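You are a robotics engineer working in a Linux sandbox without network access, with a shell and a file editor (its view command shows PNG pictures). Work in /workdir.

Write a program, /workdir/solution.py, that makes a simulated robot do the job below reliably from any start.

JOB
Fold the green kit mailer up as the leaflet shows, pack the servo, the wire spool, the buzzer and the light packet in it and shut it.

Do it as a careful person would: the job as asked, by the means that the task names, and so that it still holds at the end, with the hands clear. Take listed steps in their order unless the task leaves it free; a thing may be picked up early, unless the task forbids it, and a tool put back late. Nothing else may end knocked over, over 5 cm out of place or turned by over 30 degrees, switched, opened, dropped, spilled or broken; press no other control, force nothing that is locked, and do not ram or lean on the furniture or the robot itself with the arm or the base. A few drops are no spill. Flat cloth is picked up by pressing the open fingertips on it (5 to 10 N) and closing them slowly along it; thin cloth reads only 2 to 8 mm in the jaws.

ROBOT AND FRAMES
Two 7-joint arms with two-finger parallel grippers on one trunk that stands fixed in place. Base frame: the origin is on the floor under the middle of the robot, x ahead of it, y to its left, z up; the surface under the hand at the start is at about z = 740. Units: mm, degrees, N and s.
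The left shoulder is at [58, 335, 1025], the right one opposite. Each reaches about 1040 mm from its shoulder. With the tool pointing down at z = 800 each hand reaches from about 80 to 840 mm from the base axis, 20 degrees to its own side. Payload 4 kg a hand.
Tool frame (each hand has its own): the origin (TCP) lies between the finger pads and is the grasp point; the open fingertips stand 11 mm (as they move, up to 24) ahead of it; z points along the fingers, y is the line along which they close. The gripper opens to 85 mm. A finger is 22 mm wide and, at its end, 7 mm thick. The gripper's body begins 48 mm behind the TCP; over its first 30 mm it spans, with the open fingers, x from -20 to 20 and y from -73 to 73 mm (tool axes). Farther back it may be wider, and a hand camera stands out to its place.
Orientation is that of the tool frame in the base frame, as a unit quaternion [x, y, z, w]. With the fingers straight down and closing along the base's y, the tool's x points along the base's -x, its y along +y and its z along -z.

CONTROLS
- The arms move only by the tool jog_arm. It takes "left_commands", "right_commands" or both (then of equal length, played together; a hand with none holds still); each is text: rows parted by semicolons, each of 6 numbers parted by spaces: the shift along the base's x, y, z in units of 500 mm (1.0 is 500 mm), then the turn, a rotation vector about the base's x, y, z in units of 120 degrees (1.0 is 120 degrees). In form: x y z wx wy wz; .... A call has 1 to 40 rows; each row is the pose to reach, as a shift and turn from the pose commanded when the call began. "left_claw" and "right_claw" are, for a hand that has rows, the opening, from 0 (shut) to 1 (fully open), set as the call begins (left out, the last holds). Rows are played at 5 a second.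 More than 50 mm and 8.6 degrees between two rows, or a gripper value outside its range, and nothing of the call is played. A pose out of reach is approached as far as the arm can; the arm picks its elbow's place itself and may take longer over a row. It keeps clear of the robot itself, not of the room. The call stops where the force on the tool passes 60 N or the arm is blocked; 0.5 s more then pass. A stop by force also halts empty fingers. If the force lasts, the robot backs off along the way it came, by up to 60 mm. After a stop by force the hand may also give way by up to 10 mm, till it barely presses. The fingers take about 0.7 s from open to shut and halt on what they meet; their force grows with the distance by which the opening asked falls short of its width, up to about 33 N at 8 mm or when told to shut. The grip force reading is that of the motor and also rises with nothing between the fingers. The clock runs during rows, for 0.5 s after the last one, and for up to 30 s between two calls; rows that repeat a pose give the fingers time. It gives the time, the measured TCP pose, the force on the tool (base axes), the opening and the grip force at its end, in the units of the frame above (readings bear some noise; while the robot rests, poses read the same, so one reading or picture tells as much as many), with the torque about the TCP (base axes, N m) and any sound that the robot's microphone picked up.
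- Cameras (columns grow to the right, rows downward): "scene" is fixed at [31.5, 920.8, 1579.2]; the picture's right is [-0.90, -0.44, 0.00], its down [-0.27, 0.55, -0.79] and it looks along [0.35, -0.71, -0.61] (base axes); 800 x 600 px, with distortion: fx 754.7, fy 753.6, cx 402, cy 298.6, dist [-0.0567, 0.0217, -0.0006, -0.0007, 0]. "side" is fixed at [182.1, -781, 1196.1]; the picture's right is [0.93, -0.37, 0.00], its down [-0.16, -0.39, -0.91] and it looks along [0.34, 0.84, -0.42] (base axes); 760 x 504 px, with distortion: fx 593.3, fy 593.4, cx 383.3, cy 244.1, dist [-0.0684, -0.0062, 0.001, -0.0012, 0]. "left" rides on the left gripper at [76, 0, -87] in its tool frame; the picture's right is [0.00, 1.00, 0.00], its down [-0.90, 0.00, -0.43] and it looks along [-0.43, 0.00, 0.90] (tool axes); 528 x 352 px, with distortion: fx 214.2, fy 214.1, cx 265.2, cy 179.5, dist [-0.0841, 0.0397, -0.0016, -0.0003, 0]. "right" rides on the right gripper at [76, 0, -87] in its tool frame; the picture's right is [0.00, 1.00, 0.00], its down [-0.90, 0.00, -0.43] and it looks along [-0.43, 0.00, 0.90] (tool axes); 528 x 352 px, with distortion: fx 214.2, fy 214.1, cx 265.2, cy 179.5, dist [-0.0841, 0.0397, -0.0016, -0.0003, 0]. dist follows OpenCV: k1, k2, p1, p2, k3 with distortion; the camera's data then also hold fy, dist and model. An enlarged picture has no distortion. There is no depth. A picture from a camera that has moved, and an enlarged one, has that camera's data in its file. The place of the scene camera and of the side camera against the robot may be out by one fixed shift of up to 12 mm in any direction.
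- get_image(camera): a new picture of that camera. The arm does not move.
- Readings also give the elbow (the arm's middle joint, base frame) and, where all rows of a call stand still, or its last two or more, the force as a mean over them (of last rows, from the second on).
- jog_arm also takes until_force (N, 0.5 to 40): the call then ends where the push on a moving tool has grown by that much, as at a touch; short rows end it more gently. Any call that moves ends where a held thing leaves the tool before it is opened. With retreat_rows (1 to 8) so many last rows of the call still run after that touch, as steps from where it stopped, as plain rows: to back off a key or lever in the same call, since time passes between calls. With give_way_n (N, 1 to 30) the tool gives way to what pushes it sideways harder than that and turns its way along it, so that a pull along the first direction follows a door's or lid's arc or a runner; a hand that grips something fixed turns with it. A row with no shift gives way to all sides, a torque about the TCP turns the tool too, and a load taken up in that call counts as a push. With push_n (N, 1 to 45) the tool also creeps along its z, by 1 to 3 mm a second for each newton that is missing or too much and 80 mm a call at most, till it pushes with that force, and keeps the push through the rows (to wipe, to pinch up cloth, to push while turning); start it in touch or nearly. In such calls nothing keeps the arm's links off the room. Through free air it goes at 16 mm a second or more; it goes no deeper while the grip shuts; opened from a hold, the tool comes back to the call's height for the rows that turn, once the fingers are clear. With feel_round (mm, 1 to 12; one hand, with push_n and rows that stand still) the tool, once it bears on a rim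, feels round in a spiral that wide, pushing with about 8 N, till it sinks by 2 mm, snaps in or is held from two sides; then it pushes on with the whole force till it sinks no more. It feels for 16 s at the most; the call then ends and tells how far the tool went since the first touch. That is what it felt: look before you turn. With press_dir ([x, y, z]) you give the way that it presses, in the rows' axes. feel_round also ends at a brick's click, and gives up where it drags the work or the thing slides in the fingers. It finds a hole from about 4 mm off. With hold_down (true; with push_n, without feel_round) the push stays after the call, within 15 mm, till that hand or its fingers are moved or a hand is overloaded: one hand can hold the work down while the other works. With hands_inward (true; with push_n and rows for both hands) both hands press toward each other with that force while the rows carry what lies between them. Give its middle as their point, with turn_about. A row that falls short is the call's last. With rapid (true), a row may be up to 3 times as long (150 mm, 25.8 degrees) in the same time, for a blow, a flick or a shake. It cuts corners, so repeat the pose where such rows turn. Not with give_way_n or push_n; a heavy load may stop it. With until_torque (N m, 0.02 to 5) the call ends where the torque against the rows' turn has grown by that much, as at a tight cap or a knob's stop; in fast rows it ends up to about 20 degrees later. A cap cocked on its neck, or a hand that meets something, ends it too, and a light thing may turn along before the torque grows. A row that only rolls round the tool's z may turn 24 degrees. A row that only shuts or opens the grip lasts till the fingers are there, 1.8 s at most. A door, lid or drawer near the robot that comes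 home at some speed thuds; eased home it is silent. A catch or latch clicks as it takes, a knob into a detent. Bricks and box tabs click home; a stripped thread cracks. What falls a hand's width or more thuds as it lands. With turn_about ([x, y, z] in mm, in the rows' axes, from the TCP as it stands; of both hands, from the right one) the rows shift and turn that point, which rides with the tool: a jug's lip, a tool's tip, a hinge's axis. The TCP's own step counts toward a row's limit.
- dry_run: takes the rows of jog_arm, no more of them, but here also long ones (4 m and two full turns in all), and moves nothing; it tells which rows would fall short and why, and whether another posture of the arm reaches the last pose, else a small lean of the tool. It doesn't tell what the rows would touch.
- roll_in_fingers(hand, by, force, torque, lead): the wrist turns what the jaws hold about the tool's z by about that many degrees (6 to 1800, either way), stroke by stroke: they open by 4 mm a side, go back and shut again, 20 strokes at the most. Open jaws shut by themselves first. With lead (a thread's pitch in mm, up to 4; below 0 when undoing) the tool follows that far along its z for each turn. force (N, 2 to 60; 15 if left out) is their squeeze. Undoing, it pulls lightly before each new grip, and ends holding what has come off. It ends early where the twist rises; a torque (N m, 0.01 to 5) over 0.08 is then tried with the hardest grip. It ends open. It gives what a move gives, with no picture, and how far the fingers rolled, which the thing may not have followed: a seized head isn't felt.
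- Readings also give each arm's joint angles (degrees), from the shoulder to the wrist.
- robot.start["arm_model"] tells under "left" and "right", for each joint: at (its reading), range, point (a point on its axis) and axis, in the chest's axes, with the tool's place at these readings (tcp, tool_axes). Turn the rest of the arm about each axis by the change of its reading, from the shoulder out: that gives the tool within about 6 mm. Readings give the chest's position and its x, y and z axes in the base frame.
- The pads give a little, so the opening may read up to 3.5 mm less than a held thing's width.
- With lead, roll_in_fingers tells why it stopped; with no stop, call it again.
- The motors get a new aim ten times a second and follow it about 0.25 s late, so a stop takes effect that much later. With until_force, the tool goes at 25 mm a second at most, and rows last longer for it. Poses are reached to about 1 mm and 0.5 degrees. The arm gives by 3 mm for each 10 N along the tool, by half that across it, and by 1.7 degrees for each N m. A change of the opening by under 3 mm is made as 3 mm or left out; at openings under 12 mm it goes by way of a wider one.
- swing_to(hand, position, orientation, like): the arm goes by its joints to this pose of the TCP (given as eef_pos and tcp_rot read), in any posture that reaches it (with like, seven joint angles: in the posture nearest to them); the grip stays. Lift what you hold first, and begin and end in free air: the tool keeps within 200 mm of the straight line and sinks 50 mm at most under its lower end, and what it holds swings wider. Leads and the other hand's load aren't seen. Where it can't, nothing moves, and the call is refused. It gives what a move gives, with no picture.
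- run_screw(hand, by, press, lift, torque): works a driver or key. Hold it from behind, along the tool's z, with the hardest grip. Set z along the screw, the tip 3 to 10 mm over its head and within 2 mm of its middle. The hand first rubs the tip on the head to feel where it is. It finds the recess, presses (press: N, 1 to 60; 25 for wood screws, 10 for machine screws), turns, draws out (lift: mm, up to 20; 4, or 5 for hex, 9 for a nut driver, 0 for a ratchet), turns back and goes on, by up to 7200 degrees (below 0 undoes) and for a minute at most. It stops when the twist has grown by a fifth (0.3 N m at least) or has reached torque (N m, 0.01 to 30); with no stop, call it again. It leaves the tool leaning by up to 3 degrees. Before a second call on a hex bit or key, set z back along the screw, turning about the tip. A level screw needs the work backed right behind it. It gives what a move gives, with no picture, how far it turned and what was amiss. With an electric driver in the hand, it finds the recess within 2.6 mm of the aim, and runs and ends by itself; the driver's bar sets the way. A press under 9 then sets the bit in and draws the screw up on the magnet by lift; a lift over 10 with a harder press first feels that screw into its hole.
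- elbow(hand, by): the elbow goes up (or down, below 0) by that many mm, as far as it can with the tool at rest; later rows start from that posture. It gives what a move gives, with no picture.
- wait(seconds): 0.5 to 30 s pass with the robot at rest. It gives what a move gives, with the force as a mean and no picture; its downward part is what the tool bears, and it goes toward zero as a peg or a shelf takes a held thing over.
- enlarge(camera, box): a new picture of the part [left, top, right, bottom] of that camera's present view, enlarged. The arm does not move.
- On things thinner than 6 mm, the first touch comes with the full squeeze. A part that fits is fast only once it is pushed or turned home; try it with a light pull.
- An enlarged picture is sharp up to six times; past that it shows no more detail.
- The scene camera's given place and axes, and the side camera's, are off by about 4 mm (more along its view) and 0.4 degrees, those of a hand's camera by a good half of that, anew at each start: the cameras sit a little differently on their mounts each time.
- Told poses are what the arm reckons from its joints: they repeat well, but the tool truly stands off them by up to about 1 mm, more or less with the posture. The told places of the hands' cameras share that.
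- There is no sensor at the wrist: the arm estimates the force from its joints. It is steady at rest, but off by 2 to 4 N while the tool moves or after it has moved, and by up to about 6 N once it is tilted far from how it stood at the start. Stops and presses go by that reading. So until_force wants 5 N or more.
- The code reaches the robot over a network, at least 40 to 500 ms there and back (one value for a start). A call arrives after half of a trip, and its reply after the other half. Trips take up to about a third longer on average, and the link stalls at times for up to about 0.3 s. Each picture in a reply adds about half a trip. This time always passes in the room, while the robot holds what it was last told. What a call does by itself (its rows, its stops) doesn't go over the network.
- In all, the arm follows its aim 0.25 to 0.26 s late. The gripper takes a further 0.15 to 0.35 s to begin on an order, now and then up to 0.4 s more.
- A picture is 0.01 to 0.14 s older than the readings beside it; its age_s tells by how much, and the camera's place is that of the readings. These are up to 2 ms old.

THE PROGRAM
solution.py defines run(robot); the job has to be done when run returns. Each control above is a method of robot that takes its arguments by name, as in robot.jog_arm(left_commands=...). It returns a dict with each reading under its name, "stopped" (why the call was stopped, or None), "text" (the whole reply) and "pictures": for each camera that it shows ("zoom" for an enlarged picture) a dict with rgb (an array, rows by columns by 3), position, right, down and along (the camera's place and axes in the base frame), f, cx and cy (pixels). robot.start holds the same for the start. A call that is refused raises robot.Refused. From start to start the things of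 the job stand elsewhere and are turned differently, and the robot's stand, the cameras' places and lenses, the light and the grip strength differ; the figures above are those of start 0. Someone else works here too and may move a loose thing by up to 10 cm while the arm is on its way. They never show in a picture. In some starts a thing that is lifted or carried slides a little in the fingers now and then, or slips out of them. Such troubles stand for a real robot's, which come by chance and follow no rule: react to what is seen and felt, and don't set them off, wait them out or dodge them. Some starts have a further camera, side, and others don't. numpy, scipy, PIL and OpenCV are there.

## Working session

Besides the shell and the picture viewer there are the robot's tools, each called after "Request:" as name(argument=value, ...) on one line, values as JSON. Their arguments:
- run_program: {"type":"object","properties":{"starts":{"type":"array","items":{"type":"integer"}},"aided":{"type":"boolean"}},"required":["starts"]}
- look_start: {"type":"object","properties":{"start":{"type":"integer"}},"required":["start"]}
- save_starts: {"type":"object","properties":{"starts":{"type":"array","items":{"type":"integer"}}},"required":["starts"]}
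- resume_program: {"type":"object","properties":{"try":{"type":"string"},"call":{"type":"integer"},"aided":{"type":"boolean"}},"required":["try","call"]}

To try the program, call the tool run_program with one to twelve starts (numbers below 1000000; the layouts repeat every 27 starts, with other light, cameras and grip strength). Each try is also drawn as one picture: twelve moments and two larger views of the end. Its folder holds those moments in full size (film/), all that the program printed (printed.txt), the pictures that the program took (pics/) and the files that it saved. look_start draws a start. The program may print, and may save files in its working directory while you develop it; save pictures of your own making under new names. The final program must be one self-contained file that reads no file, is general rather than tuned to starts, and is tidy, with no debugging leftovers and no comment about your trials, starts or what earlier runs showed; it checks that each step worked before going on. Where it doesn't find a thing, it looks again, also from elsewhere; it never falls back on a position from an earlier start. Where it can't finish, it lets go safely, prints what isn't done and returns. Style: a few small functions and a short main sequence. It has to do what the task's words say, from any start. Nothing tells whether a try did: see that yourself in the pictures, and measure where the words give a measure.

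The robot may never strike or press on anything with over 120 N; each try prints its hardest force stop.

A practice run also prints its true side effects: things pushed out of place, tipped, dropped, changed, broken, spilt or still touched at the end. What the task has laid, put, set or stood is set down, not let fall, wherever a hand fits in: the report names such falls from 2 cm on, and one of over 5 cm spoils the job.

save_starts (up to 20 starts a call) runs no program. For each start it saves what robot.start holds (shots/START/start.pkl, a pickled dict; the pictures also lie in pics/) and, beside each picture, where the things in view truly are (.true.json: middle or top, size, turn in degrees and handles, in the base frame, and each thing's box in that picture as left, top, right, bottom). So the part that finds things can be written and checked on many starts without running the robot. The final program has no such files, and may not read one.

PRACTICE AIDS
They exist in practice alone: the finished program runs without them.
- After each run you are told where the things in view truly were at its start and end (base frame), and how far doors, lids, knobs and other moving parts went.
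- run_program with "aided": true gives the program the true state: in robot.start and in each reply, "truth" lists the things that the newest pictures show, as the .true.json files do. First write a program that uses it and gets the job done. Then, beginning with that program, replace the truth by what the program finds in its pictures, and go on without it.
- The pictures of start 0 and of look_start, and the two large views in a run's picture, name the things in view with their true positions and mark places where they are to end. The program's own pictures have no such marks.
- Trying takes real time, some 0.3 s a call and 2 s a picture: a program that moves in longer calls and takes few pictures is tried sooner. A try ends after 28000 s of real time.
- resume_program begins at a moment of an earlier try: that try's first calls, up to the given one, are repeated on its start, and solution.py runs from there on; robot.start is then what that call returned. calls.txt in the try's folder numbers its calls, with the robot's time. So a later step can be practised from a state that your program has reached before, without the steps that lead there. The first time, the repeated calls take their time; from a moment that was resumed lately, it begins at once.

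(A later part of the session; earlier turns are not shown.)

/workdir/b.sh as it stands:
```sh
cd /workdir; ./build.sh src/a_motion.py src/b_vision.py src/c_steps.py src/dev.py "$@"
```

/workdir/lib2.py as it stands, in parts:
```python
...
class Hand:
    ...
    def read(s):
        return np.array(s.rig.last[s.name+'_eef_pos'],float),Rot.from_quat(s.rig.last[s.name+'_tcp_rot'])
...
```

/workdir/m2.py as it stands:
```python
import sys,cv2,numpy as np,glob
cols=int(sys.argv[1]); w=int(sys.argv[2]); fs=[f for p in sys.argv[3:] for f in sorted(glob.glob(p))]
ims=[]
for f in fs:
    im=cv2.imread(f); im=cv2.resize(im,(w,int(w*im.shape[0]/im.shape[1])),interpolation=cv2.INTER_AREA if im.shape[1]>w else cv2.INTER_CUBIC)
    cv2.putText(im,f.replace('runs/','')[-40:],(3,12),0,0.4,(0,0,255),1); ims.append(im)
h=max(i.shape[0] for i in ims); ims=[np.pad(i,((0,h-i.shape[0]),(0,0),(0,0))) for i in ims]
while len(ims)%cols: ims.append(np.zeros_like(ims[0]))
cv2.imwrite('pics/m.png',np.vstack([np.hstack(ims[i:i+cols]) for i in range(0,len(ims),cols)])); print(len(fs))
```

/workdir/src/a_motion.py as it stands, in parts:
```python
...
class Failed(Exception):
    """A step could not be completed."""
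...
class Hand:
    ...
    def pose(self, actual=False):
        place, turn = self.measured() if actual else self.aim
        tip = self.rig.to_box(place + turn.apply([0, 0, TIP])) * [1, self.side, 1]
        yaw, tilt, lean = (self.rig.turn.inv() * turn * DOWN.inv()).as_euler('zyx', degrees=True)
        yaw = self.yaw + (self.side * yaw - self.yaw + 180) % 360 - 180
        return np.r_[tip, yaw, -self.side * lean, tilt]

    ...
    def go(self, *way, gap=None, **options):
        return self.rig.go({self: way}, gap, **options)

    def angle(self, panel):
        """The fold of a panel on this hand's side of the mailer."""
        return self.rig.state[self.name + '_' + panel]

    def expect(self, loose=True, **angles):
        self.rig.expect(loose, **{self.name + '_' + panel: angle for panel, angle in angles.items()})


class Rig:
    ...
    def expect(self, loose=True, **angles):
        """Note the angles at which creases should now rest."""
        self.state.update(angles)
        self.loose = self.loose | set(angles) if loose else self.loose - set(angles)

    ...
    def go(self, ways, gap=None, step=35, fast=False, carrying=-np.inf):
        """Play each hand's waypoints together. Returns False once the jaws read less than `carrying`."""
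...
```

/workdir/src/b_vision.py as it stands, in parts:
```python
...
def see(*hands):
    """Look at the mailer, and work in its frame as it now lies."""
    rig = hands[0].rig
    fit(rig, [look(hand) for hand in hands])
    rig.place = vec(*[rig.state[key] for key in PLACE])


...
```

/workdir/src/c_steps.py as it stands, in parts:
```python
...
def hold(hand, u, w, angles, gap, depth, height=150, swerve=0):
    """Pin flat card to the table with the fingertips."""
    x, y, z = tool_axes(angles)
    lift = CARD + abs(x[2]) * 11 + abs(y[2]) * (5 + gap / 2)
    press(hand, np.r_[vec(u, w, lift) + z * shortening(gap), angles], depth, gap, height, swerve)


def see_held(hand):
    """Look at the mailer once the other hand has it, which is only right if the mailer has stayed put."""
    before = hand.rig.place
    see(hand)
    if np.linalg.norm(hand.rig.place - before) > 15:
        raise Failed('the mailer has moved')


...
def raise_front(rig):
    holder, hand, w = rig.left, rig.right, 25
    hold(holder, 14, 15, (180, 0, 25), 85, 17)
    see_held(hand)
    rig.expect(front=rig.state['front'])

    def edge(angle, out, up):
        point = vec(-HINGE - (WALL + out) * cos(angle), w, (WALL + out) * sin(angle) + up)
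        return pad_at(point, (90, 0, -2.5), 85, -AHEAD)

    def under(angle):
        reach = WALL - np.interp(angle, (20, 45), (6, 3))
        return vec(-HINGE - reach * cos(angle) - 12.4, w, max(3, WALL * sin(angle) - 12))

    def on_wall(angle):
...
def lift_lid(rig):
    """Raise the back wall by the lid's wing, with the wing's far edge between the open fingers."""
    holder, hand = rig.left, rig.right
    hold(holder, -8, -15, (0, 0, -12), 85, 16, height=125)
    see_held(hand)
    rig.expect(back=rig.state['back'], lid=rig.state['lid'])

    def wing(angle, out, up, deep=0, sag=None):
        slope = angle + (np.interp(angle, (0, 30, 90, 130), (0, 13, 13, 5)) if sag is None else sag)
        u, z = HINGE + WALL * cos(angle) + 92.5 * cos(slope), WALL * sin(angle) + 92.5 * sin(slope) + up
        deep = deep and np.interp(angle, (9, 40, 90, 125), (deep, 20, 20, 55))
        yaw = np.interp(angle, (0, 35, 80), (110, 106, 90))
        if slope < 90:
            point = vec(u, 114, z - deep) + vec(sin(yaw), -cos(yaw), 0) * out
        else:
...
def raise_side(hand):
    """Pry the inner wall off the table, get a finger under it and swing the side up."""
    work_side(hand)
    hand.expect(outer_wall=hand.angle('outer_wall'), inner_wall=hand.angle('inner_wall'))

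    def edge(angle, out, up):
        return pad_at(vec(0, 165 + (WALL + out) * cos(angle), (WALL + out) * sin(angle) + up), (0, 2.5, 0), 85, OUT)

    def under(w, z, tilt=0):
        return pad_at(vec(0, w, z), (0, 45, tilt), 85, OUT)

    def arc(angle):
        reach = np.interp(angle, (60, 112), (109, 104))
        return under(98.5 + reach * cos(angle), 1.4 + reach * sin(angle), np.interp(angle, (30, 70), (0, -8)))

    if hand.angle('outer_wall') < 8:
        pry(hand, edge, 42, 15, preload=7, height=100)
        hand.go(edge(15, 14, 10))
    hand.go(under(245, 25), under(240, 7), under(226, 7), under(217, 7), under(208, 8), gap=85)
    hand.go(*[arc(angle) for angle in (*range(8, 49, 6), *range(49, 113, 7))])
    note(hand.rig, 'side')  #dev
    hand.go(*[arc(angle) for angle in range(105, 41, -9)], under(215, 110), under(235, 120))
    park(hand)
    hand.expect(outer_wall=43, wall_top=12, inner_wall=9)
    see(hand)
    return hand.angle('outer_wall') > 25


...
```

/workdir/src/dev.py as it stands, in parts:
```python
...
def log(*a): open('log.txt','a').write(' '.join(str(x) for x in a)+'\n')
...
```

```bash
cd /workdir && cat src/a_motion.py
```

```text
"""Fold the green kit mailer, pack the four parts and shut it.

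Lengths are mm, angles degrees. The box frame has its origin on the table under the middle of the
mailer's floor, u towards the lid, v to the left and z up. Each hand works in its own mirror image
of that frame (w points to the hand's own side), so one routine serves both sides of the box.
"""
import re
from contextlib import suppress

import cv2
import numpy as np
from scipy.spatial.transform import Rotation

TABLE = 740.0
TIP = 24.0          # shut fingertips, ahead of the TCP
WRIST = 333.0       # middle of the wrist, behind them
SHOULDER = np.array([58.0, 335.0, 1025.0])
CARD = 2.7          # thickness of the card
HINGE = 56.5        # front and back creases, from the middle of the floor
WALL = 63.5         # height of a wall
LID = 109.0         # depth of the lid
DOWN = Rotation.from_quat([0, 1, 0, 0])
ELBOW_OUT = [-20, 30, -50, 85, 24, 75, 146]     # posture that leaves the wrist room to turn inwards


class Failed(Exception):
    """A step could not be completed."""


def vec(*values):
    return np.array(values, float)


def sin(degrees):
    return np.sin(np.radians(degrees))


def cos(degrees):
    return np.cos(np.radians(degrees))


def about(axis, degrees):
    return Rotation.from_euler(axis, degrees, degrees=True)


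AHEAD, OUT, UP = np.eye(3)
BENCH = vec(450, 0, 0)      # where both hands reach all round the box


# ---------------------------------------------------------------- moving the hands

def tool_axes(angles):
    """Tool x, y and z in a hand's frame for (yaw, lean to its own side, tilt away from the robot)."""
    yaw, lean, tilt = angles
    return (about('zyx', [yaw, tilt, -lean]) * DOWN).as_matrix().T


def shortening(gap):
    """How far the fingertips draw back as the jaws open."""
    return 13 * (gap / 85) ** 2.3


def pad_at(point, angles, gap, side):
    """Hand pose that puts the inner tip edge of the finger on `side` at `point`."""
    _, y, z = tool_axes(angles)
    return np.r_[point - np.sign(y @ side) * y * gap / 2 + z * shortening(gap), angles]


def finger_balls(gap):
    """Balls that cover the fingers, each as (x, y, distance behind the shut tips, radius)."""
    def blend(back, near, far):
        return np.interp(back, (20, 86), (near, far))

    return [(0, side * blend(back, gap / 2 + 3, gap / 6 + 42), back + blend(back, shortening(gap), 0),
             blend(back, 15, 26)) for side in (-1, 1) for back in range(12, 90, 8)]


WRIST_BALLS = [(80, 0, 111, 30), *[(0, 0, back, 50) for back in range(140, 380, 25)]]


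class Hand:
    """One arm. Its pose is (u, w, z, yaw, lean, tilt) of the shut fingertips."""

    def __init__(self, rig, name):
        self.rig, self.name = rig, name
        self.side = 1 if name == 'left' else -1
        self.yaw, self.clicks = 0.0, 0
        self.aim = self.measured()

    def reading(self, key):
        return self.rig.reply[self.name + '_' + key]

    def measured(self):
        return vec(*self.reading('eef_pos')), Rotation.from_quat(self.reading('tcp_rot'))

    def to_base(self, pose):
        turn = about('zyx', [self.side * pose[3], pose[5], -self.side * pose[4]])
        turn = self.rig.turn * turn * DOWN
        return self.rig.to_base(pose[:3] * [1, self.side, 1]) - turn.apply([0, 0, TIP]), turn

    def pose(self, actual=False):
        place, turn = self.measured() if actual else self.aim
        tip = self.rig.to_box(place + turn.apply([0, 0, TIP])) * [1, self.side, 1]
        yaw, tilt, lean = (self.rig.turn.inv() * turn * DOWN.inv()).as_euler('zyx', degrees=True)
        yaw = self.yaw + (self.side * yaw - self.yaw + 180) % 360 - 180
        return np.r_[tip, yaw, -self.side * lean, tilt]

    def give(self):
        """How far the arm is pushed off its aim."""
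        return (self.pose(actual=True) - self.pose())[:3]

    def force(self):
        return np.linalg.norm(self.reading('force'))

    def gap(self):
        return self.reading('finger_gap')

    def reaches(self, pose):
        """Whether the wrist is at a comfortable distance from the shoulder in this pose."""
        wrist = self.rig.to_base((pose[:3] - tool_axes(pose[3:])[2] * WRIST) * [1, self.side, 1])
        return 285 < np.linalg.norm(wrist - SHOULDER * [1, self.side, 1]) < 705

    def rows(self, way, step):
        """Cut waypoints into rows; a short waypoint keeps the angles that it leaves out."""
        rows, last = [], self.pose()
        for point in way:
            point = np.r_[point, last[len(point):]]
            change = point - last
            count = max(np.linalg.norm(change[:3]) / step, np.abs(change[3:]).sum() / 8.3, 1)
            count = int(np.ceil(count - 1e-6))
            rows += [last + change * k / count for k in range(1, count + 1)]
            last = point
        return rows

    def text(self, rows):
        place, turn = self.aim
        steps = [np.r_[(p - place) / 500, (t * turn.inv()).as_rotvec(degrees=True) / 120]
                 for p, t in map(self.to_base, rows)]
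        return ';'.join(' '.join('%.5f' % x for x in row) for row in steps)

    def swing(self, like, to=None):
        """Take the posture nearest to these joint angles, with the tool where it is or at `to`."""
        place, turn = to or self.aim
        try:
            self.rig.reply = self.rig.robot.swing_to(
                hand=self.name, position=list(place), orientation=list(turn.as_quat()), like=like)
        except self.rig.robot.Refused:
            return
        self.aim = self.measured()
        trace(self.rig, [self], None)  #dev

    def go(self, *way, gap=None, **options):
        return self.rig.go({self: way}, gap, **options)

    def angle(self, panel):
        """The fold of a panel on this hand's side of the mailer."""
        return self.rig.state[self.name + '_' + panel]

    def expect(self, loose=True, **angles):
        self.rig.expect(loose, **{self.name + '_' + panel: angle for panel, angle in angles.items()})


class Rig:
    """The robot, and what is known of the mailer."""

    def __init__(self, robot):
        self.robot, self.reply = robot, robot.start
        self.place = BENCH                  # x, y and yaw of the frame that the hands work in
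        self.state = {**dict.fromkeys([*PANELS, *MOUNTS], 0.0), **dict(zip(PLACE, BENCH))}
        self.loose = set()                  # creases whose angle has to be read from the pictures
        self.parts, self.overview = kit(), []
        self.holder = None                  # the hand that is pinning the mailer down
        self.hands = self.left, self.right = Hand(self, 'left'), Hand(self, 'right')

    @property
    def turn(self):
        return about('z', self.place[2])

    def to_base(self, point):
        return self.turn.apply(point) + [*self.place[:2], TABLE]

    def to_box(self, point):
        return self.turn.inv().apply(np.subtract(point, [*self.place[:2], TABLE]))

    def other(self, hand):
        return self.right if hand is self.left else self.left

    def expect(self, loose=True, **angles):
        """Note the angles at which creases should now rest."""
        self.state.update(angles)
        self.loose = self.loose | set(angles) if loose else self.loose - set(angles)

    def wait(self, seconds):
        self.reply = self.robot.wait(seconds=seconds)

    def go(self, ways, gap=None, step=35, fast=False, carrying=-np.inf):
        """Play each hand's waypoints together. Returns False once the jaws read less than `carrying`."""
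        rows = {hand: hand.rows(way, 65 if fast else step) for hand, way in ways.items()}
        count = max(map(len, rows.values()))
        rows = {hand: r + r[-1:] * (count - len(r)) for hand, r in rows.items()}
        call = {hand.name + '_commands': hand.text(r[:40]) for hand, r in rows.items()}
        if gap is not None:
            call.update({hand.name + '_claw': min(gap, 85) / 85 for hand in rows})
        self.reply = self.robot.jog_arm(**call, **({'rapid': True} if fast else {}))
        stopped, done = self.reply['stopped'], min(count, 40)
        if stopped:
            found = re.search(r'stopped in row (\d+)', self.reply['text'])
            done = int(found[1]) if found else done
        rest = {hand: r[min(done, count - 1):] for hand, r in rows.items()}
        for hand in self.hands:
            if hand in rows:
                hand.aim, hand.yaw = hand.to_base(rows[hand][done - 1]), rows[hand][done - 1][3]
                hand.clicks += self.reply['text'].count('click')
            elif stopped:       # a stop slackens the hand that holds the box, too
                rest[hand] = [hand.pose()]
            short = hand.name + ' hand out of reach' in self.reply['text']
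            astray = fast and hand in rows and hand.force() < 6 and np.linalg.norm(hand.give()) > 4
            if stopped or short or astray:
                hand.aim = hand.measured()
        trace(self, rows, stopped)  #dev
        if stopped and 'left the tool' not in self.reply['text']:
            raise Failed('the hand was stopped: %s' % stopped)
        if min(hand.gap() for hand in rows) < carrying:
            return False
        if stopped or done < count:
            return self.go(rest, None, step, fast, carrying)
        return True
```

```bash
cd /workdir && cat src/b_vision.py; cat x_force.py
```

```text
# ---------------------------------------------------------------- the mailer's shape

def cut_panels():
    """Each panel's parent, the middle of its crease, and its outline (u, v) in the flat blank."""
    def mirrored(*half):
        return [*half, *[(u, -v) for u, v in half[::-1]]]

    def across(*half):
        return [(u, v) for v, u in mirrored(*half)]

    ear = [(60, 95), (60, 143.5), (64, 147), (101.5, 147), (115.5, 122), (118, 95)]
    wing = [(123, 87), (124, 97), (135.5, 115.5), (154, 131), (168.5, 140), (204, 140), (222.5, 87)]
    panels = {
        'floor': (None, (1, 0), mirrored((-HINGE, 98.3), (HINGE, 98.3))),
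        'front': ('floor', (-HINGE, 0), mirrored((-HINGE, 95), (-120, 95), (-120, 11), (-114, 9), (-109.5, 3))),
        'back': ('floor', (HINGE, 0), mirrored((HINGE, 95), (119.5, 95))),
        'lid': ('back', (119.5, 0), mirrored((119.5, 87), (229.2, 87))),
        'flap': ('lid', (229.2, 0), mirrored((229.2, 82), (263, 82), (274.5, 79), (282.5, 71), (285.3, 59.5))),
    }
    for name, side in ('left_', 1), ('right_', -1):
        for part, parent, crease, outline in (
                ('front_ear', 'front', 95, [(-u, v) for u, v in ear]),
                ('back_ear', 'back', 95, ear),
                ('wing', 'lid', 87, wing),
                ('outer_wall', 'floor', 98.3, across((98.3, 58), (161.3, 58))),
                ('wall_top', name + 'outer_wall', 161.3, across((161.3, 54), (168.2, 54))),
                ('inner_wall', name + 'wall_top', 168.2, across((168.2, 54), (228.5, 50.5)))):
            panels[name + part] = parent, (0, side * crease), [(u, side * v) for u, v in outline]
    return panels


PANELS = cut_panels()
PLACE = 'x', 'y', 'yaw'
MOUNTS = [(name, k) for name in ('left', 'right') for k in range(6)]     # shift and turn of each hand's camera


def folded(state):
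    """The turn and shift that take each panel from the flat blank to its place in the base frame."""
    def rotation(axis, degrees):
        return cv2.Rodrigues(axis * np.radians(degrees))[0]

    frames = {'floor': (rotation(UP, state['yaw']), vec(state['x'], state['y'], TABLE))}
    for name, (parent, (u, v), _) in PANELS.items():
        if parent:
            crease, bend = vec(u, v, CARD / 2), rotation(np.sign(vec(v, -u, 0)), state[name])
            turn, shift = frames[parent]
            frames[name] = turn @ bend, shift + turn @ (crease - bend @ crease)
    return frames


def corners(state):
    """Each panel's outline in the base frame, on its outer and on its inner face."""
    return {name: np.array([[(u, v, z) for u, v in PANELS[name][2]] for z in (0, CARD)]) @ turn.T + shift
            for name, (turn, shift) in folded(state).items()}


# ---------------------------------------------------------------- pictures

class View:
    """An undistorted picture from a hand's camera, sorted into card, background and robot."""

    def __init__(self, rig, name, picture):
        self.name, self.origin = name, vec(*picture['position'])
        self.axes = np.array([picture['right'], picture['down'], picture['along']])
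        self.lens = np.array([[picture['f'], 0, picture['cx']], [0, picture['fy'], picture['cy']], [0, 0, 1]])
        self.rgb = cv2.undistort(picture['rgb'], self.lens, vec(*picture['dist'])).astype(np.float32)
        red, green, blue = self.channels = cv2.GaussianBlur(self.rgb, (0, 0), 0.7).transpose(2, 0, 1)
        self.white = np.percentile(green, 90)
        self.robot = self.covered(rig) & (np.ptp(self.channels, axis=0) < 0.15 * self.white)
        self.robot |= cv2.dilate(np.pad(self.rgb[1:-1, 1:-1].max(2) == 0, 1, constant_values=1) * 1.0, None) > 0
        self.card = (green > 1.2 * np.maximum(red, blue) + 3) & ~self.robot
        self.ground = ~self.card & ~self.robot & (blue > 0.3 * self.white) & (blue > 0.55 * red)

    def project(self, points, state):
        """Pixels of points in the base frame, with the camera's mounting error taken from `state`."""
        error = vec(*[state[self.name, k] for k in range(6)])
        axes = cv2.Rodrigues(np.radians(error[3:]))[0] @ self.axes
        seen = ((points - self.origin) @ axes.T + error[:3]) @ self.lens.T
        return seen[..., :2] / np.maximum(seen[..., 2:], 20)

    def covered(self, rig):
        """Where the fingers and the other arm may show."""
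        mask = np.zeros(self.rgb.shape[:2], np.uint8)
        for hand in rig.hands:
            place, turn = hand.measured()
            for x, y, back, radius in finger_balls(hand.gap()) + WRIST_BALLS * (hand.name != self.name):
                centre = place + turn.apply([x, y, TIP - back])
                depth = (centre - self.origin) @ self.axes[2]
                if depth > radius * 1.5:
                    pixel = self.project(centre, rig.state).astype(int)
                    cv2.circle(mask, pixel.tolist(), int(self.lens[0, 0] * radius / depth) + 3, 1, -1)
        return mask > 0

    def draw(self, state, scale=1):
        """The mailer's silhouette as this camera would see it."""
        mask = np.zeros([int(size * scale) for size in self.card.shape], np.uint8)
        for faces in corners(state).values():
            faces = ((self.project(faces, state) + 0.5) * scale - 0.5) * 16
            rims = np.stack([*faces, *np.roll(faces[::-1], 1, 1)], 1) if scale > 1 else []
            for polygon in (*faces, *rims):
                cv2.fillPoly(mask, [polygon.round().astype(np.int32)], 1, shift=4)
        return mask > 0

    def agreement(self, state):
        """Pixels of the silhouette that show card, less those that show background."""
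        mask = self.draw(state)
        return np.count_nonzero(mask & self.card) - np.count_nonzero(mask & self.ground)

    def edges(self, state, reach):
        """Match the silhouette's edge to the picture's, within `reach` pixels.

        Returns which of the `edge_points` were matched, their outward normals, the pixels found, and how many
        points were in sight.
        """
        ends = self.project(edge_points(state), state)
        pixels, normals = ends[:, 0], (ends[:, 1] - ends[:, 0]) @ [[0, 1], [-1, 0]]
        normals /= np.linalg.norm(normals, axis=1, keepdims=True) + 1e-9
        mask = self.draw(state, 4)
        normals[sample(mask, (pixels + normals + 0.5) * 4 - 0.5) > 0.5] *= -1
        beyond = sample(mask, (pixels[:, None] + normals[:, None] * vec(0.4, 1.5, 3, -1)[:, None] + 0.5) * 4 - 0.5)
        which = np.flatnonzero((beyond[:, :3].max(1) < 0.5) & (beyond[:, 3] > 0.5)
                               & (sample(self.robot, pixels + normals * 2) < 0.5))
        if not len(which):
            return which, normals[which], pixels[which], 0
        pixels, normals, steps = pixels[which], normals[which], np.arange(-reach, reach + 0.1, 0.25)

        def profile(image, shift):
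            return sample(image, pixels[:, None] + normals[:, None] * (steps + shift)[:, None])

        blue = self.rgb[..., 2]
        rise = (profile(blue, 1) + profile(blue, 0.5) - profile(blue, -0.5) - profile(blue, -1)) / self.white
        rise *= (np.maximum(profile(self.card, -2), profile(self.card, -4)) > 0.5) & (profile(self.ground, 2) > 0.5)
        best = np.argmax(rise * (1 - 0.3 * abs(steps) / reach * (reach > 3)), 1)
        good = (rise[np.arange(len(best)), best] > 0.12) & (abs(steps[best]) < reach)
        return which[good], normals[good], (pixels + normals * steps[best, None])[good], len(which)

    def plan(self, image, state, centre, radius, z):
        """`image` as seen from above on the level z, one pixel a millimetre; x grows with the column."""
        grid = np.dstack(np.meshgrid(*[np.arange(-half, half + 1) for half in np.broadcast_to(radius, 2)])) + centre[:2]
        return sample(image, self.project(np.dstack([grid, np.full(grid.shape[:2], TABLE + z)]), state))


def sample(image, pixels):
    grid = pixels.astype(np.float32).reshape(len(pixels), -1, 2)
    values = cv2.remap(image.astype(np.float32), grid, None, cv2.INTER_LINEAR, borderMode=cv2.BORDER_REPLICATE)
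    return values.reshape(pixels.shape[:-1] + image.shape[2:])


def flat_edge_points():
    points = {}
    for name, (_, _, outline) in PANELS.items():
        points[name] = np.array([
            [np.r_[a + (b - a) * part, z] for part in (middle, middle + 0.01)]
            for a, b in zip(np.array(outline), np.roll(outline, 1, 0)) for z in (0, CARD)
            for count in [np.ceil(np.linalg.norm(b - a) / 6)] for middle in (np.arange(count) + 0.5) / count])
    return points


EDGES = flat_edge_points()


def edge_points(state):
    """Points all along the panels' edges in the base frame, each with a neighbour that gives the edge's way."""
    return np.concatenate([EDGES[name] @ turn.T + shift for name, (turn, shift) in folded(state).items()])


# ---------------------------------------------------------------- fitting the mailer to pictures

def search(views, state, keys, steps):
    """Coarse fit: vary one number at a time for the best cover of the green in the views."""
    start = state
    for step in steps:
        for key in keys:
            def merit(trial):
                return sum(view.agreement(trial) for view in views) - 1.5 * abs(trial[key] - start[key])

            state = max(({**state, key: state[key] + k * step} for k in range(-4, 5)), key=merit)
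    return state


def refine(views, state, spread):
    """Fine fit of the numbers named in `spread`, each expected within that much of its present value.

    Returns the new state, and the share of its outline that the views bear out.
    """
    keys, prior = list(spread), 1 / vec(*spread.values()) ** 2
    start = vec(*[state[key] for key in keys])
    values = start.copy()
    for reach in 12, 8, 6, 4, 3, 2, 2:
        state = {**state, **dict(zip(keys, values))}
        matches = [view.edges(state, reach) for view in views]

        def misses(trial):
            points = edge_points(trial)[:, 0]
            return np.concatenate([((view.project(points[which], trial) - found) * normals).sum(1)
                                   for view, (which, normals, found, _) in zip(views, matches)])

        miss = misses(state)
        slopes = np.array([(misses({**state, key: state[key] + 0.05}) - miss) / 0.05 for key in keys])
        change = np.zeros(len(keys))
        for _ in range(5):
            weighted = slopes / (1 + ((miss + change @ slopes) / (reach / 4)) ** 2)
            change = np.linalg.solve(weighted @ slopes.T + np.diag(prior), prior * (start - values) - weighted @ miss)
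        values += change
    return {**state, **dict(zip(keys, values))}, np.sum(abs(miss) < 1.2) / max(60, sum(m[3] for m in matches))


# ---------------------------------------------------------------- finding the parts

class Part:
    """A thing to pack. It is gripped across its length and ends at `target` (u, v) with that length along v.

    colour(r, g, b) is high on it; pattern(x, y) tells where its top has that colour, `sides` how much its sides have.
    """

    def __init__(self, name, size, target, tilt, colour, pattern, sides):
        self.name, self.target, self.tilt = name, vec(*target), tilt
        self.colour, self.pattern, self.sides = colour, pattern, sides
        self.length, self.width, self.height = size
        self.round = self.length == self.width
        self.place, self.yaw = None, 0


def servo_pattern(x, y):
    body, ears = (abs(x) < 20) & (abs(y + 3.5) < 18), (abs(x) < 27) & (abs(y - 5.5) < 1.5)
    return (body | ears) & ~((abs(x) < 15) & (abs(y + 10.5) < 8))


def blackness(r, g, b):
    """High where it is dark, unless that is a colour or the green card in shadow."""
    _, middle, strongest = np.sort([r, g, b], 0)
    coloured, green = strongest / (middle + 0.01) - 1.1, g / (np.sqrt(r * b) + 0.01) - 1.05
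    return -np.minimum(0.8, np.max([strongest, 4 * coloured, 3 * green], 0))


def kit():
    """The parts, in the order of packing; the tilt keeps the hand clear of the raised lid."""
    return [
        Part('servo', (54, 43, 19), (27, -31), -17, lambda r, g, b: b - np.maximum(r, g), servo_pattern, 0.8),
        Part('wire spool', (48, 48, 20), (26, 29), -17, lambda r, g, b: np.maximum(0, r - g - abs(g - b)),
             lambda x, y: np.hypot(x, y) < 22.5, 0.1),
        Part('buzzer', (42, 42, 17), (-25, 37), -4, blackness, lambda x, y: np.hypot(x, y) < 21, 1),
        Part('light packet', (70, 45, 18), (-25, -27), -4, lambda r, g, b: np.minimum(r, g) - b,
             lambda x, y: (abs(x) < 35) & (abs(y) < 22.5), 0.7),
    ]


def hull(points, size):
    return cv2.fillPoly(np.zeros(size, np.float32), [cv2.convexHull(points.round().astype(np.int32))], 1)


def match(part, patch, slant):
    """Best likeness (0 to 1) of the part to a patch in which its foot shows shifted by `slant`, with offset and yaw."""
    y, x = np.mgrid[-48:49, -48:49]
    best = 0, vec(0, 0), 0
    for yaw in range(0, 1 if part.round else 360, 3):
        top = part.pattern(x * cos(yaw) + y * sin(yaw), y * cos(yaw) - x * sin(yaw))
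        points = np.argwhere(top)[:, ::-1]
        whole = hull(np.r_[points, points + slant], top.shape)
        model = cv2.GaussianBlur(top + part.sides * (whole - hull(points, top.shape)), (0, 0), 1.5)
        window = cv2.dilate(whole, np.ones((13, 13)))
        likeness = 2 * cv2.matchTemplate(patch, model, cv2.TM_CCORR)
        likeness /= (model ** 2).sum() + cv2.matchTemplate(patch ** 2, window, cv2.TM_CCORR)
        _, peak, _, at = cv2.minMaxLoc(likeness)
        if peak > best[0]:
            best = peak, vec(*at) - len(likeness) // 2, yaw
    return best


def sightings(view, state, part, centre, radius):
    """Patches of the part's colour and shape round `centre`, each as (likeness, place, yaw of its length)."""
    colour, z = part.colour(*view.channels / view.white), part.height
    colour[view.robot] = np.median(colour)
    above = view.plan(colour, state, centre, radius, z)
    disc = cv2.getStructuringElement(cv2.MORPH_ELLIPSE, (11, 11))      # closes the lettering
    blobs = cv2.GaussianBlur(above, (0, 0), 10) - cv2.GaussianBlur(above, (0, 0), 30)
    for spot in np.argwhere((blobs > 0.06) & (blobs == cv2.dilate(blobs, np.ones((41, 41)))))[:, ::-1]:
        middle = spot + centre[:2] - radius
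        patch = cv2.morphologyEx(view.plan(colour, state, middle, 66, z), cv2.MORPH_CLOSE, disc)
        low, high = np.median(patch), np.percentile(patch[46:-46, 46:-46], 75)
        if high - low > 0.15:
            slant = (view.origin[:2] - middle) * part.height / (view.origin[2] - TABLE)
            likeness, offset, yaw = match(part, np.clip((patch - low) / (high - low), 0, 1).astype(np.float32), slant)
            yield likeness, vec(*(middle + offset), TABLE), yaw


# ---------------------------------------------------------------- looking

def look(hand):
    rig = hand.rig
    reply = rig.robot.get_image(camera=hand.name)
    keep(rig, hand.name, reply)  #dev
    return View(rig, hand.name, reply['pictures'][hand.name])


def fit(rig, views, mounts=(), least=0.4):
    """Bring the mailer's place and folds, and any camera `mounts`, into line with the views."""
    loose = [panel for panel in PANELS if panel in rig.loose]
    spread = {'x': 8, 'y': 8, 'yaw': 3, **dict.fromkeys(loose, 4), **{key: 3 if key[1] < 3 else 0.4 for key in mounts}}

    def searched(state, keys, steps):
        return refine(views, search(views, state, keys, steps), spread)

    best = refine(views, rig.state, spread)
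    best = max(best, searched(best[0], loose, (20, 8, 4)), key=lambda found: found[1])
    for turn in 0, -30, 30:
        if best[1] < 0.6:
            moved, _ = searched({**rig.state, 'yaw': rig.state['yaw'] + turn}, PLACE, (24, 12, 6, 3))
            best = max(best, searched(moved, loose, (20, 8, 4)), key=lambda found: found[1])
    compare(rig, *best)  #dev
    if best[1] < least:
        raise Failed('the mailer is not seen')
    rig.state = best[0]


def see(*hands):
    """Look at the mailer, and work in its frame as it now lies."""
    rig = hands[0].rig
    fit(rig, [look(hand) for hand in hands])
    rig.place = vec(*[rig.state[key] for key in PLACE])


def spot(rig, views, part, centre, radius, least=0.9, trust=0.06):
    """Look for a part within `radius` of `centre`; where it was expected, its likeness may fall short by `trust`."""
    def merit(seen):
        return seen[0] + trust * (part.place is not None and np.linalg.norm(seen[1] - part.place) < 15)

    found = [seen for view in views for seen in sightings(view, rig.state, part, centre, radius)]
    compare_part(part, *max(found, key=merit, default=(0, None, None)))  #dev
    found = [seen for seen in found if merit(seen) > least]
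    if found:
        _, part.place, part.yaw = max(found, key=merit)
    return bool(found)


def table_edge(rig, views):
    """How far out the table begins: at the last step in brightness that runs right across the views."""
    strips = [view.plan(view.channels[2] / view.white, rig.state, vec(250, view.origin[1]), (130, 220), 0)
              for view in views]
    steps = abs(np.diff(cv2.GaussianBlur(np.percentile(np.vstack(strips), 85, 0), (0, 0), 2).ravel()))
    return 118 + max(np.flatnonzero(steps > 0.4 * steps.max() + 0.005), default=0)
TABLE_={112: [('squeezed', 1)], 386: [('squeezed', 2), ('edge', 0)], 116: [('overbent', 1), ('tuck', 16)], 298: [('70', 1), ('dragged', 1)], 316: [('133', 1), ('topped', 1)], 210: [('swept', 1), ('creased', 1)], 290: [('side', 1), ('swept', 5)], 177: [('overbent', 2), ('shutting', 3)], 388: [('switched', 1), ('squeezed', 1)], 159: [('pried', 1), ('swept', 2), ('pressed', 1)]}

PLAN=[]; SEEN={}
_begin=begin
def begin(rig):
    _begin(rig); PLAN.extend(TABLE_[min(TABLE_,key=lambda y:abs(y-rig.reply['left_eef_pos'][1]))]); log('!','PLAN',PLAN)
_note=note
def note(rig,name=''):
    _note(rig,name); SEEN[name]=SEEN.get(name,0)+1
    if (name,SEEN[name]) in PLAN:
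        rig.go({h:[h.pose(actual=True)] for h in rig.hands})
        raise Failed('forced at '+name)
_tuck=tuck_flap
def tuck_flap(hand,gap):
    if ('tuck',16) in PLAN:
        PLAN.remove(('tuck',16)); hand.rig.place=hand.rig.place+[-16,0,0]
    _tuck(hand,gap)
_give=Hand.give
Hand.give=lambda s: _give(s)*(not (('edge',0) in PLAN and sys._getframe(1).f_code.co_name=='grasp'))
```

```bash
cd /workdir && cat tl.sh; ls runs 2>/dev/null | tail -3; ls -d try* 2>/dev/null | tail -3; ls | head -50
```

```text
# tl.sh RUNDIR pattern [width]: T and ! lines (or lines matching pattern)
grep -E "${2:-^[T!]}" /workdir/runs/$1/log.txt | sed 's/ j\[[^]]*\]//g; s/\.0\b//g; s/\[ */[/g; s/  */ /g; s/\. / /g; s/\.\]/]/g' | cut -c1-${3:-170}
067_start5
067_start6
067_start8
b.sh
build.sh
cal.pk
cams7.py
ed.py
ends.py
exp.py
fake.py
fake2.py
fake3.py
final.sh
gshape.py
items.py
jl.py
last.sh
lg.sh
lib0.py
lib1.py
lib2.py
lid.sh
m2.py
mont.py
off.py
old
ortho.py
pics
pries.py
runs
shots
solution.py
src
start0
steps.py
steps_a.py
steps_b.py
t1.py
t10.py
t11.py
t12.py
t13.py
t14.py
t15.py
t16.py
t17.py
t18.py
t19.py
t2.py
t3.py
t4.py
t5.py
```

```bash
cd /workdir && ./tl.sh 067_start0 '^[!CEN]' 220 | sed -n 1,60p; cat src/dev.py
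```

```text
! PLAN [('70', 1), ('dragged', 1)]
E 0 edge 285
! 98 pry r -73.6 25.5 -5.9 90 -0 -2 F[-1 0 -1] e[0 0 0] g85 stopped in row 4 (right hand): the held thing left the tool; the commanded pose is now the measured one
! 110 pry r -72.6 25.1 -6.9 90 -0 -2 F[-1 -1 -1] e[0 0 0] g85 stopped in row 4 (right hand): the held thing left the tool; the commanded pose is now the measured one
! 180 pry r 122.9 103.1 92.2 106 1 2 F[3 2 -1] e[0.6 2.9 -1 ] g85
! 187 TROUBLE raise_back forced at 70
! 207 travel l -20.3 -15.5 57.7 0 -0 -12 F[-2 0 2] e[-0.4 -0.5 -3 ] g85
! 208 press l 5 -15.3 46.1 0 -1 -14 F[-1 -2 -2] e[0 0 0] g85 stopped in row 3 (left hand): the force on the tool passed its limit at 67 N (the readings are from after the stop); the commanded pose is now the measured one
! 208 TROUBLE raise_back the hand was stopped: stopped in row 3 (left hand): the force on the tool passed its limit at 67 N (the readings are from after the stop); the commanded pose is now the measured one
! 210 retreat l 6.2 -16.4 48.7 0 -1 -14 F[-1 1 1] e[1.3 -1 2.6] g85
! 212 retreat l -19.5 -17.7 158.1 0 -0 -14 F[0 0 2] e[1.4 -0.3 2.8] g85
! 222 travel l -18.5 -16.3 63.7 0 0 -13 F[-2 0 2] e[1.4 -1.3 2.9] g85
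! 223 press l 7.7 -14.6 46.9 0 -0 -14 F[-1 -1 2] e[0 0 0] g85 stopped in row 3 (left hand): the force on the tool passed its limit at 65 N (the readings are from after the stop); the commanded pose is now the measured on
! 223 TROUBLE raise_back the hand was stopped: stopped in row 3 (left hand): the force on the tool passed its limit at 65 N (the readings are from after the stop); the commanded pose is now the measured one
! 238 TROUBLE raise_back the mailer has moved
! 246 retreat l -7.5 -26.7 83.4 -5 1 -12 F[-1 0 1] e[-3.9 11.5 -18.6] g85
! 249 park l -7.7 247.4 83.7 -5 1 -12 F[-2 1 1] e[0 0 0] g85 left hand out of reach, approached as far as the arm can: row 5 (row 5: joint 4 at its end (1 is at the shoulder); short by 19 mm and 0 degrees)
! 257 press l -4.8 -12.3 5.6 -0 -3 -12 F[-3 -2 8] e[0 0 0] g85 stopped in row 6 (left hand): the force on the tool passed its limit at 60 N (the readings are from after the stop); the commanded pose is now the measured o
! 257 TROUBLE raise_back the hand was stopped: stopped in row 6 (left hand): the force on the tool passed its limit at 60 N (the readings are from after the stop); the commanded pose is now the measured one
! 273 press l -6.8 -5.8 5.4 -0 -3 -12 F[-2 -1 5] e[0 0 0] g85 stopped in row 6 (left hand): the force on the tool passed its limit at 60 N (the readings are from after the stop); the commanded pose is now the measured on
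! 273 TROUBLE raise_back the hand was stopped: stopped in row 6 (left hand): the force on the tool passed its limit at 60 N (the readings are from after the stop); the commanded pose is now the measured one
import pickle, time, sys
def log(*a): open('log.txt','a').write(' '.join(str(x) for x in a)+'\n')
def trace(rig, rows, stopped):
    f=sys._getframe(2)
    while f.f_code.co_name=='go': f=f.f_back
    extra=[l for l in rig.reply['text'].split('\n') if not l.startswith(('left_','right_','chest','time_s')) and 'joints allow' not in l and 'stops so far' not in l and l.strip()]
    big=any(np.linalg.norm(h.give())>3 and h.force()<4 for h in rows)
    log('!' if extra or big else '.','%.0f'%rig.reply['time_s'],f.f_code.co_name,*['%s %s F%s e%s g%.0f j%s'%(h.name[0],' '.join('%.1f'%x if i<3 else '%.0f'%x for i,x in enumerate(h.pose(True))),
        np.round(rig.turn.inv().apply(h.reading('force'))*[1,h.side,1]).astype(int),np.round(h.give(),1),h.gap(),np.round(h.reading('joint angles')).astype(int)) for h in rows],*[e[:200] for e in extra])
ABB={'FW':'front','BW':'back','L':'lid','TF':'flap',**{s+a:n+p for s,n in (('L','left_'),('R','right_')) for a,p in (('FE','front_ear'),('BE','back_ear'),('LW','wing'),('OW','outer_wall'),('WT','wall_top'),('IW','inner_wall'))}}
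FRESH={}; NOW=[0]; CALLS=[0]
def truth(reply):
    fresh={}
    for t in reply.get('truth') or []:
        n=t['name']
        if n=='green kit mailer': fresh['box']=t
        elif n.startswith('green') and 'now' in t: fresh[''.join(w[0] for w in n.split()[3:]).upper()]=t['now']
        elif n in ('servo','wire spool','buzzer','light packet'): fresh[n]=t
    return fresh
def note(rig, name=''):
    f=truth(rig.reply); o=[]
    for k,t in f.items():
        if k=='box': o.insert(0,'box %d %d yaw %d'%(*t['centre'][:2],t['yaw']+90)+(' tilt %d'%t['tilt'] if t['tilt'] else ''))
        elif k in ABB:
            if abs(t)>2: o.append('%s %.0f'%(k,t))
        elif k==name or abs(rig.to_box(t['centre'])[1])<120: o.append('%s(%d %d %d)'%(k[:3],*rig.to_box(t['centre'])))
    if o: log('T','%.0f'%rig.reply['time_s'],name,':','; '.join(o))
COUNT=[0]
def keep(rig, name, reply, key=None):
    COUNT[0]+=1; p=dict(reply['pictures'][key or name]); fresh=truth(reply)
    if rig.reply['time_s']-NOW[0]>0.1: FRESH.clear()
    FRESH.update(fresh); NOW[0]=rig.reply['time_s']
    f=sys._getframe(1); names=[]
    while f: names.append(f.f_code.co_name); f=f.f_back
    step=names[names.index('attempt')-1] if 'attempt' in names else 'x'
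    n='s%03d_%s_%s'%(COUNT[0],step,name[0])
    cv2.imwrite(n+'.jpg',p['rgb'][:,:,::-1])
    if not key: pickle.dump(dict(pic=p,truth=fresh,state=dict(rig.state),loose=set(rig.loose),tool={h.name:(h.measured()[0],h.measured()[1].as_matrix(),h.gap()) for h in rig.hands}),open(n+'.pkl','wb'))
def compare(rig, st, share):
    b=FRESH.get('box'); o='s%03d q%.2f (%.1f %.1f %.1f)'%(COUNT[0],share,st['x'],st['y'],st['yaw'])
    if b: o+=' err(%.1f %.1f %.1f)'%(st['x']-b['centre'][0],st['y']-b['centre'][1],st['yaw']-b['yaw']-90)
    o+=''.join(' %s%.0f'%(k,st[n])+('[%.0f]'%FRESH[k] if k in FRESH and abs(FRESH[k]-st[n])>3 else '') for k,n in ABB.items() if n in rig.loose)
    if sys._getframe(2).f_code.co_name=='calibrate': o+=' mounts '+str(np.round([st[k] for k in MOUNTS],2))
    log('V','%.0f'%NOW[0],o)
def compare_part(part, likeness, place, yaw):
    t=FRESH.get(part.name); o='s%03d %s %.2f'%(COUNT[0],part.name[:3],likeness)
    if likeness:
        o+=' (%.0f %.0f %d)'%(*place[:2],yaw)
        if t: o+=' err%s'%np.round(place[:2]-t['centre'][:2],1)+('' if part.round else ' %d'%((yaw-t['yaw']+90)%180-90))
    log('P','%.0f'%NOW[0],o)
CAMS={}
def peek(rig, name='peek'):
    cam='side' if 'side' in CAMS else 'scene'
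    if cam not in CAMS: return
    p=CAMS[cam]
    d=rig.to_base(vec(0,0,70))-p['position']; z=d@p['along']; u=p['cx']+p['f']*(d@p['right'])/z; v=p['cy']+p['f']*(d@p['down'])/z; w=190*p['f']/z; H,W=p['rgb'].shape[:2]
    box=[int(max(0,u-w)),int(max(0,v-w*H/W)),int(min(W,u+w)),int(min(H,v+w*H/W))]
    if box[2]-box[0]>30 and box[3]-box[1]>30: keep(rig,name,rig.robot.enlarge(camera=cam,box=box),'zoom')
class Counted:
    def __init__(s,r): s.r=r; s.Refused=r.Refused; s.start=r.start
    def __getattr__(s,n):
        def call(**k):
            CALLS[0]+=1; return getattr(s.r,n)(**k)
        return call
def begin(rig):
    CAMS.update(rig.robot.start.get('pictures') or {}); rig.robot=Counted(rig.robot)
def checkpoint(rig, what):
    log('S','%.0f'%rig.reply['time_s'],'call',CALLS[0],what)
    pickle.dump(dict(state=rig.state,loose=rig.loose,place=rig.place,holder=rig.holder and rig.holder.name,clicks=[h.clicks for h in rig.hands],parts=[(p.place,p.yaw) for p in rig.parts],
        hands=[(h.aim[0],h.aim[1].as_quat(),h.yaw) for h in rig.hands],cams={k:{**{a:p[a] for a in ('position','right','down','along','f','cx','cy')},'rgb':p['rgb'].shape} for k,p in CAMS.items()}),open('c%03d.ck'%CALLS[0],'wb'))
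def select(rig, steps): return steps
```

```bash
cd /workdir && ./tl.sh 067_start0 '^[TV]' 200 | sed -n 8,30p; ls runs/067_start0 | grep -E "raise_back|film" | head -20; ls runs/067_start0/film
```

```text
T 127 overbent : box 370 -2 yaw 0; FW 149; RFE -36; LFE -36
V 144 s017 q0.96 (368.2 -4.7 0.2) err(-1.8 -2.7 0.2) FW90 LFE-23 RFE-24
V 154 s018 q0.92 (368.3 -4.9 0.2) err(-1.7 -2.9 0.2) FW90 LFE-23 RFE-24
T 169 pried : box 370 -3 yaw 0; FW 90; RFE -24; LFE -24; L 6
T 180 pried : box 370 -3 yaw 0; RLW 8; FW 90; BW 29; L 26; RFE -24; LFE -24
T 186 70 : box 371 -3 yaw 0; RLW 6; FW 90; BW 64; RFE -24; L 23; LFE -24
V 238 s019 q0.77 (346.1 11.3 5.5) err(-0.9 -1.7 0.5) FW155[162] BW22 L11[8] LFE-23[-79] RFE-22[-79]
film
film.png
s018_raise_back_r.jpg
s018_raise_back_r.pkl
s019_raise_back_r.jpg
s019_raise_back_r.pkl
00_0s.png
01_25s.png
02_44s.png
03_63s.png
04_89s.png
05_108s.png
06_121s.png
07_152s.png
08_186s.png
09_222s.png
10_249s.png
11_287s.png
```

```bash
cd /workdir && python3 m2.py 2 600 runs/067_start0/film/08_186s.png runs/067_start0/film/09_222s.png runs/067_start0/film/10_249s.png runs/067_start0/s019_raise_back_r.jpg
```

```text
4
```

View /workdir/pics/m.png

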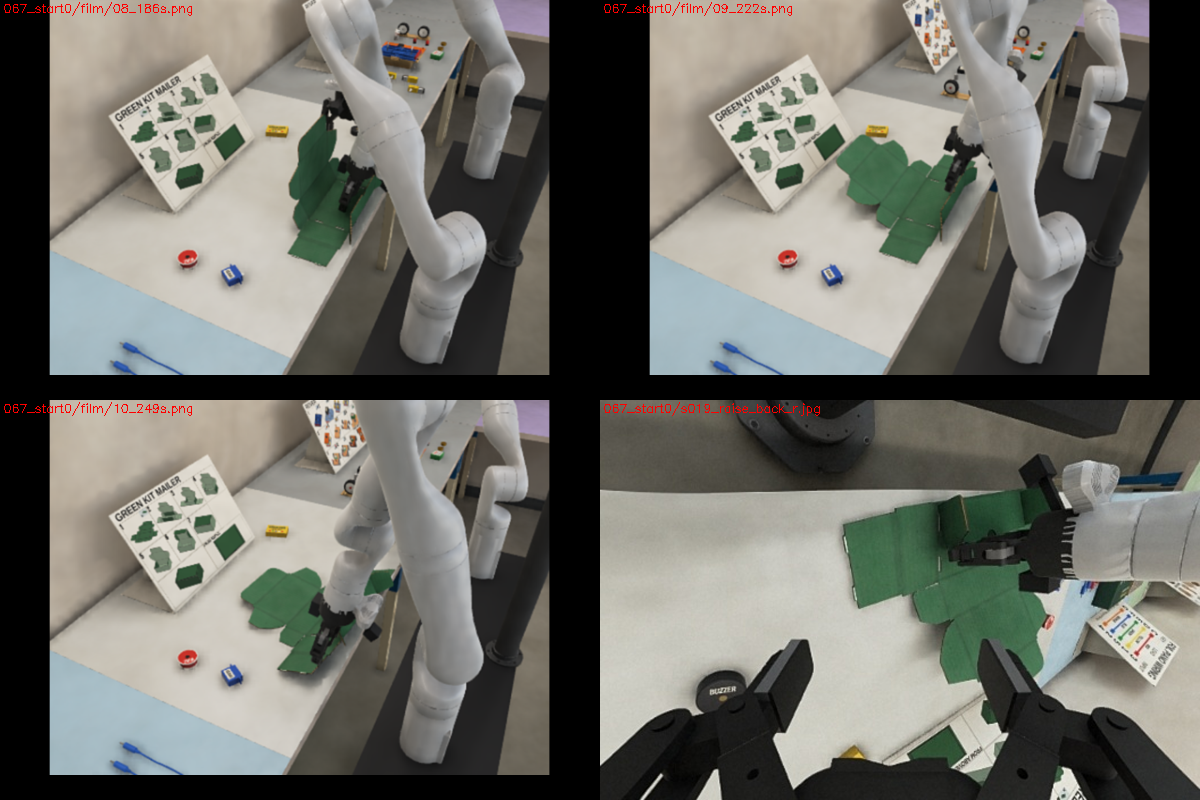

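```bash
cd /workdir && python3 - <<'P'
import re
s=open('src/c_steps.py').read()
old="""    holder, hand, w = rig.left, rig.right, 25
    hold(holder, 14, 15, (180, 0, 25), 85, 17)
    see_held(hand)
    rig.expect(front=rig.state['front'])
"""
new="""    holder, hand, w = rig.left, rig.right, 25
    see(*rig.hands)
    hold(holder, 14, 15, (180, 0, 25), 85, 17)
    see_held(hand)
    rig.loose |= {'front', 'left_front_ear', 'right_front_ear'}
"""
assert old in s; s=s.replace(old,new)
old="""    rig.expect(back=rig.state['back'], lid=rig.state['lid'])
"""
new="""    rig.loose |= {'back', 'lid'}
"""
assert old in s; s=s.replace(old,new)
old="""    holder, hand = rig.left, rig.right
    if rig.state['back'] < 40:
        lift_lid(rig)
"""
new="""    holder, hand = rig.left, rig.right
    see(hand)
    if rig.state['back'] < 40:
        lift_lid(rig)
"""
assert old in s; s=s.replace(old,new)
old="""    hand.expect(outer_wall=hand.angle('outer_wall'), inner_wall=hand.angle('inner_wall'))
"""
new="""    hand.rig.loose |= {hand.name + '_outer_wall', hand.name + '_inner_wall'}
"""
assert old in s; s=s.replace(old,new)
open('src/c_steps.py','w').write(s)
P
sed -n 338,356p src/c_steps.py
cat > x_force.py <<'P'
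TABLE_={112: [('70', 1)], 386: [('overbent', 1)], 116: [('pried', 1), ('133', 1)], 298: [('70', 1)], 316: [('133', 1)], 210: [('switched', 1)], 290: [('overbent', 1), ('70', 1)], 177: [('overbent', 2)], 388: [('switched', 1)], 159: [('pried', 2)]}

PLAN=[]; SEEN={}
_begin=begin
def begin(rig):
    _begin(rig); PLAN.extend(TABLE_[min(TABLE_,key=lambda y:abs(y-rig.reply['left_eef_pos'][1]))]); log('!','PLAN',PLAN)
_note=note
def note(rig,name=''):
    _note(rig,name); SEEN[name]=SEEN.get(name,0)+1
    if (name,SEEN[name]) in PLAN:
        rig.go({h:[h.pose(actual=True)] for h in rig.hands})
        raise Failed('forced at '+name)
def select(rig, steps): return steps[:[s[0] for s in steps].index('centre the mailer')+1]
P
./b.sh x_force.py; ls runs | grep 067
```

```text
        return under(98.5 + reach * cos(angle), 1.4 + reach * sin(angle), np.interp(angle, (30, 70), (0, -8)))

    if hand.angle('outer_wall') < 8:
        pry(hand, edge, 42, 15, preload=7, height=100)
        hand.go(edge(15, 14, 10))
    hand.go(under(245, 25), under(240, 7), under(226, 7), under(217, 7), under(208, 8), gap=85)
    hand.go(*[arc(angle) for angle in (*range(8, 49, 6), *range(49, 113, 7))])
    note(hand.rig, 'side')  #dev
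    hand.go(*[arc(angle) for angle in range(105, 41, -9)], under(215, 110), under(235, 120))
    park(hand)
    hand.expect(outer_wall=43, wall_top=12, inner_wall=9)
    see(hand)
    return hand.angle('outer_wall') > 25


def roll(hand):
    """Curl the inner wall over with the inner finger, squeeze it upright and drag it down till its tabs click."""
    def over(w, z):
        return pad_at(vec(0, w, z), (0, 45, -8), 62, -OUT)
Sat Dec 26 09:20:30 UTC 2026
067_start0
067_start1
067_start11
067_start12
067_start13
067_start14
067_start3
067_start5
067_start6
067_start8
```

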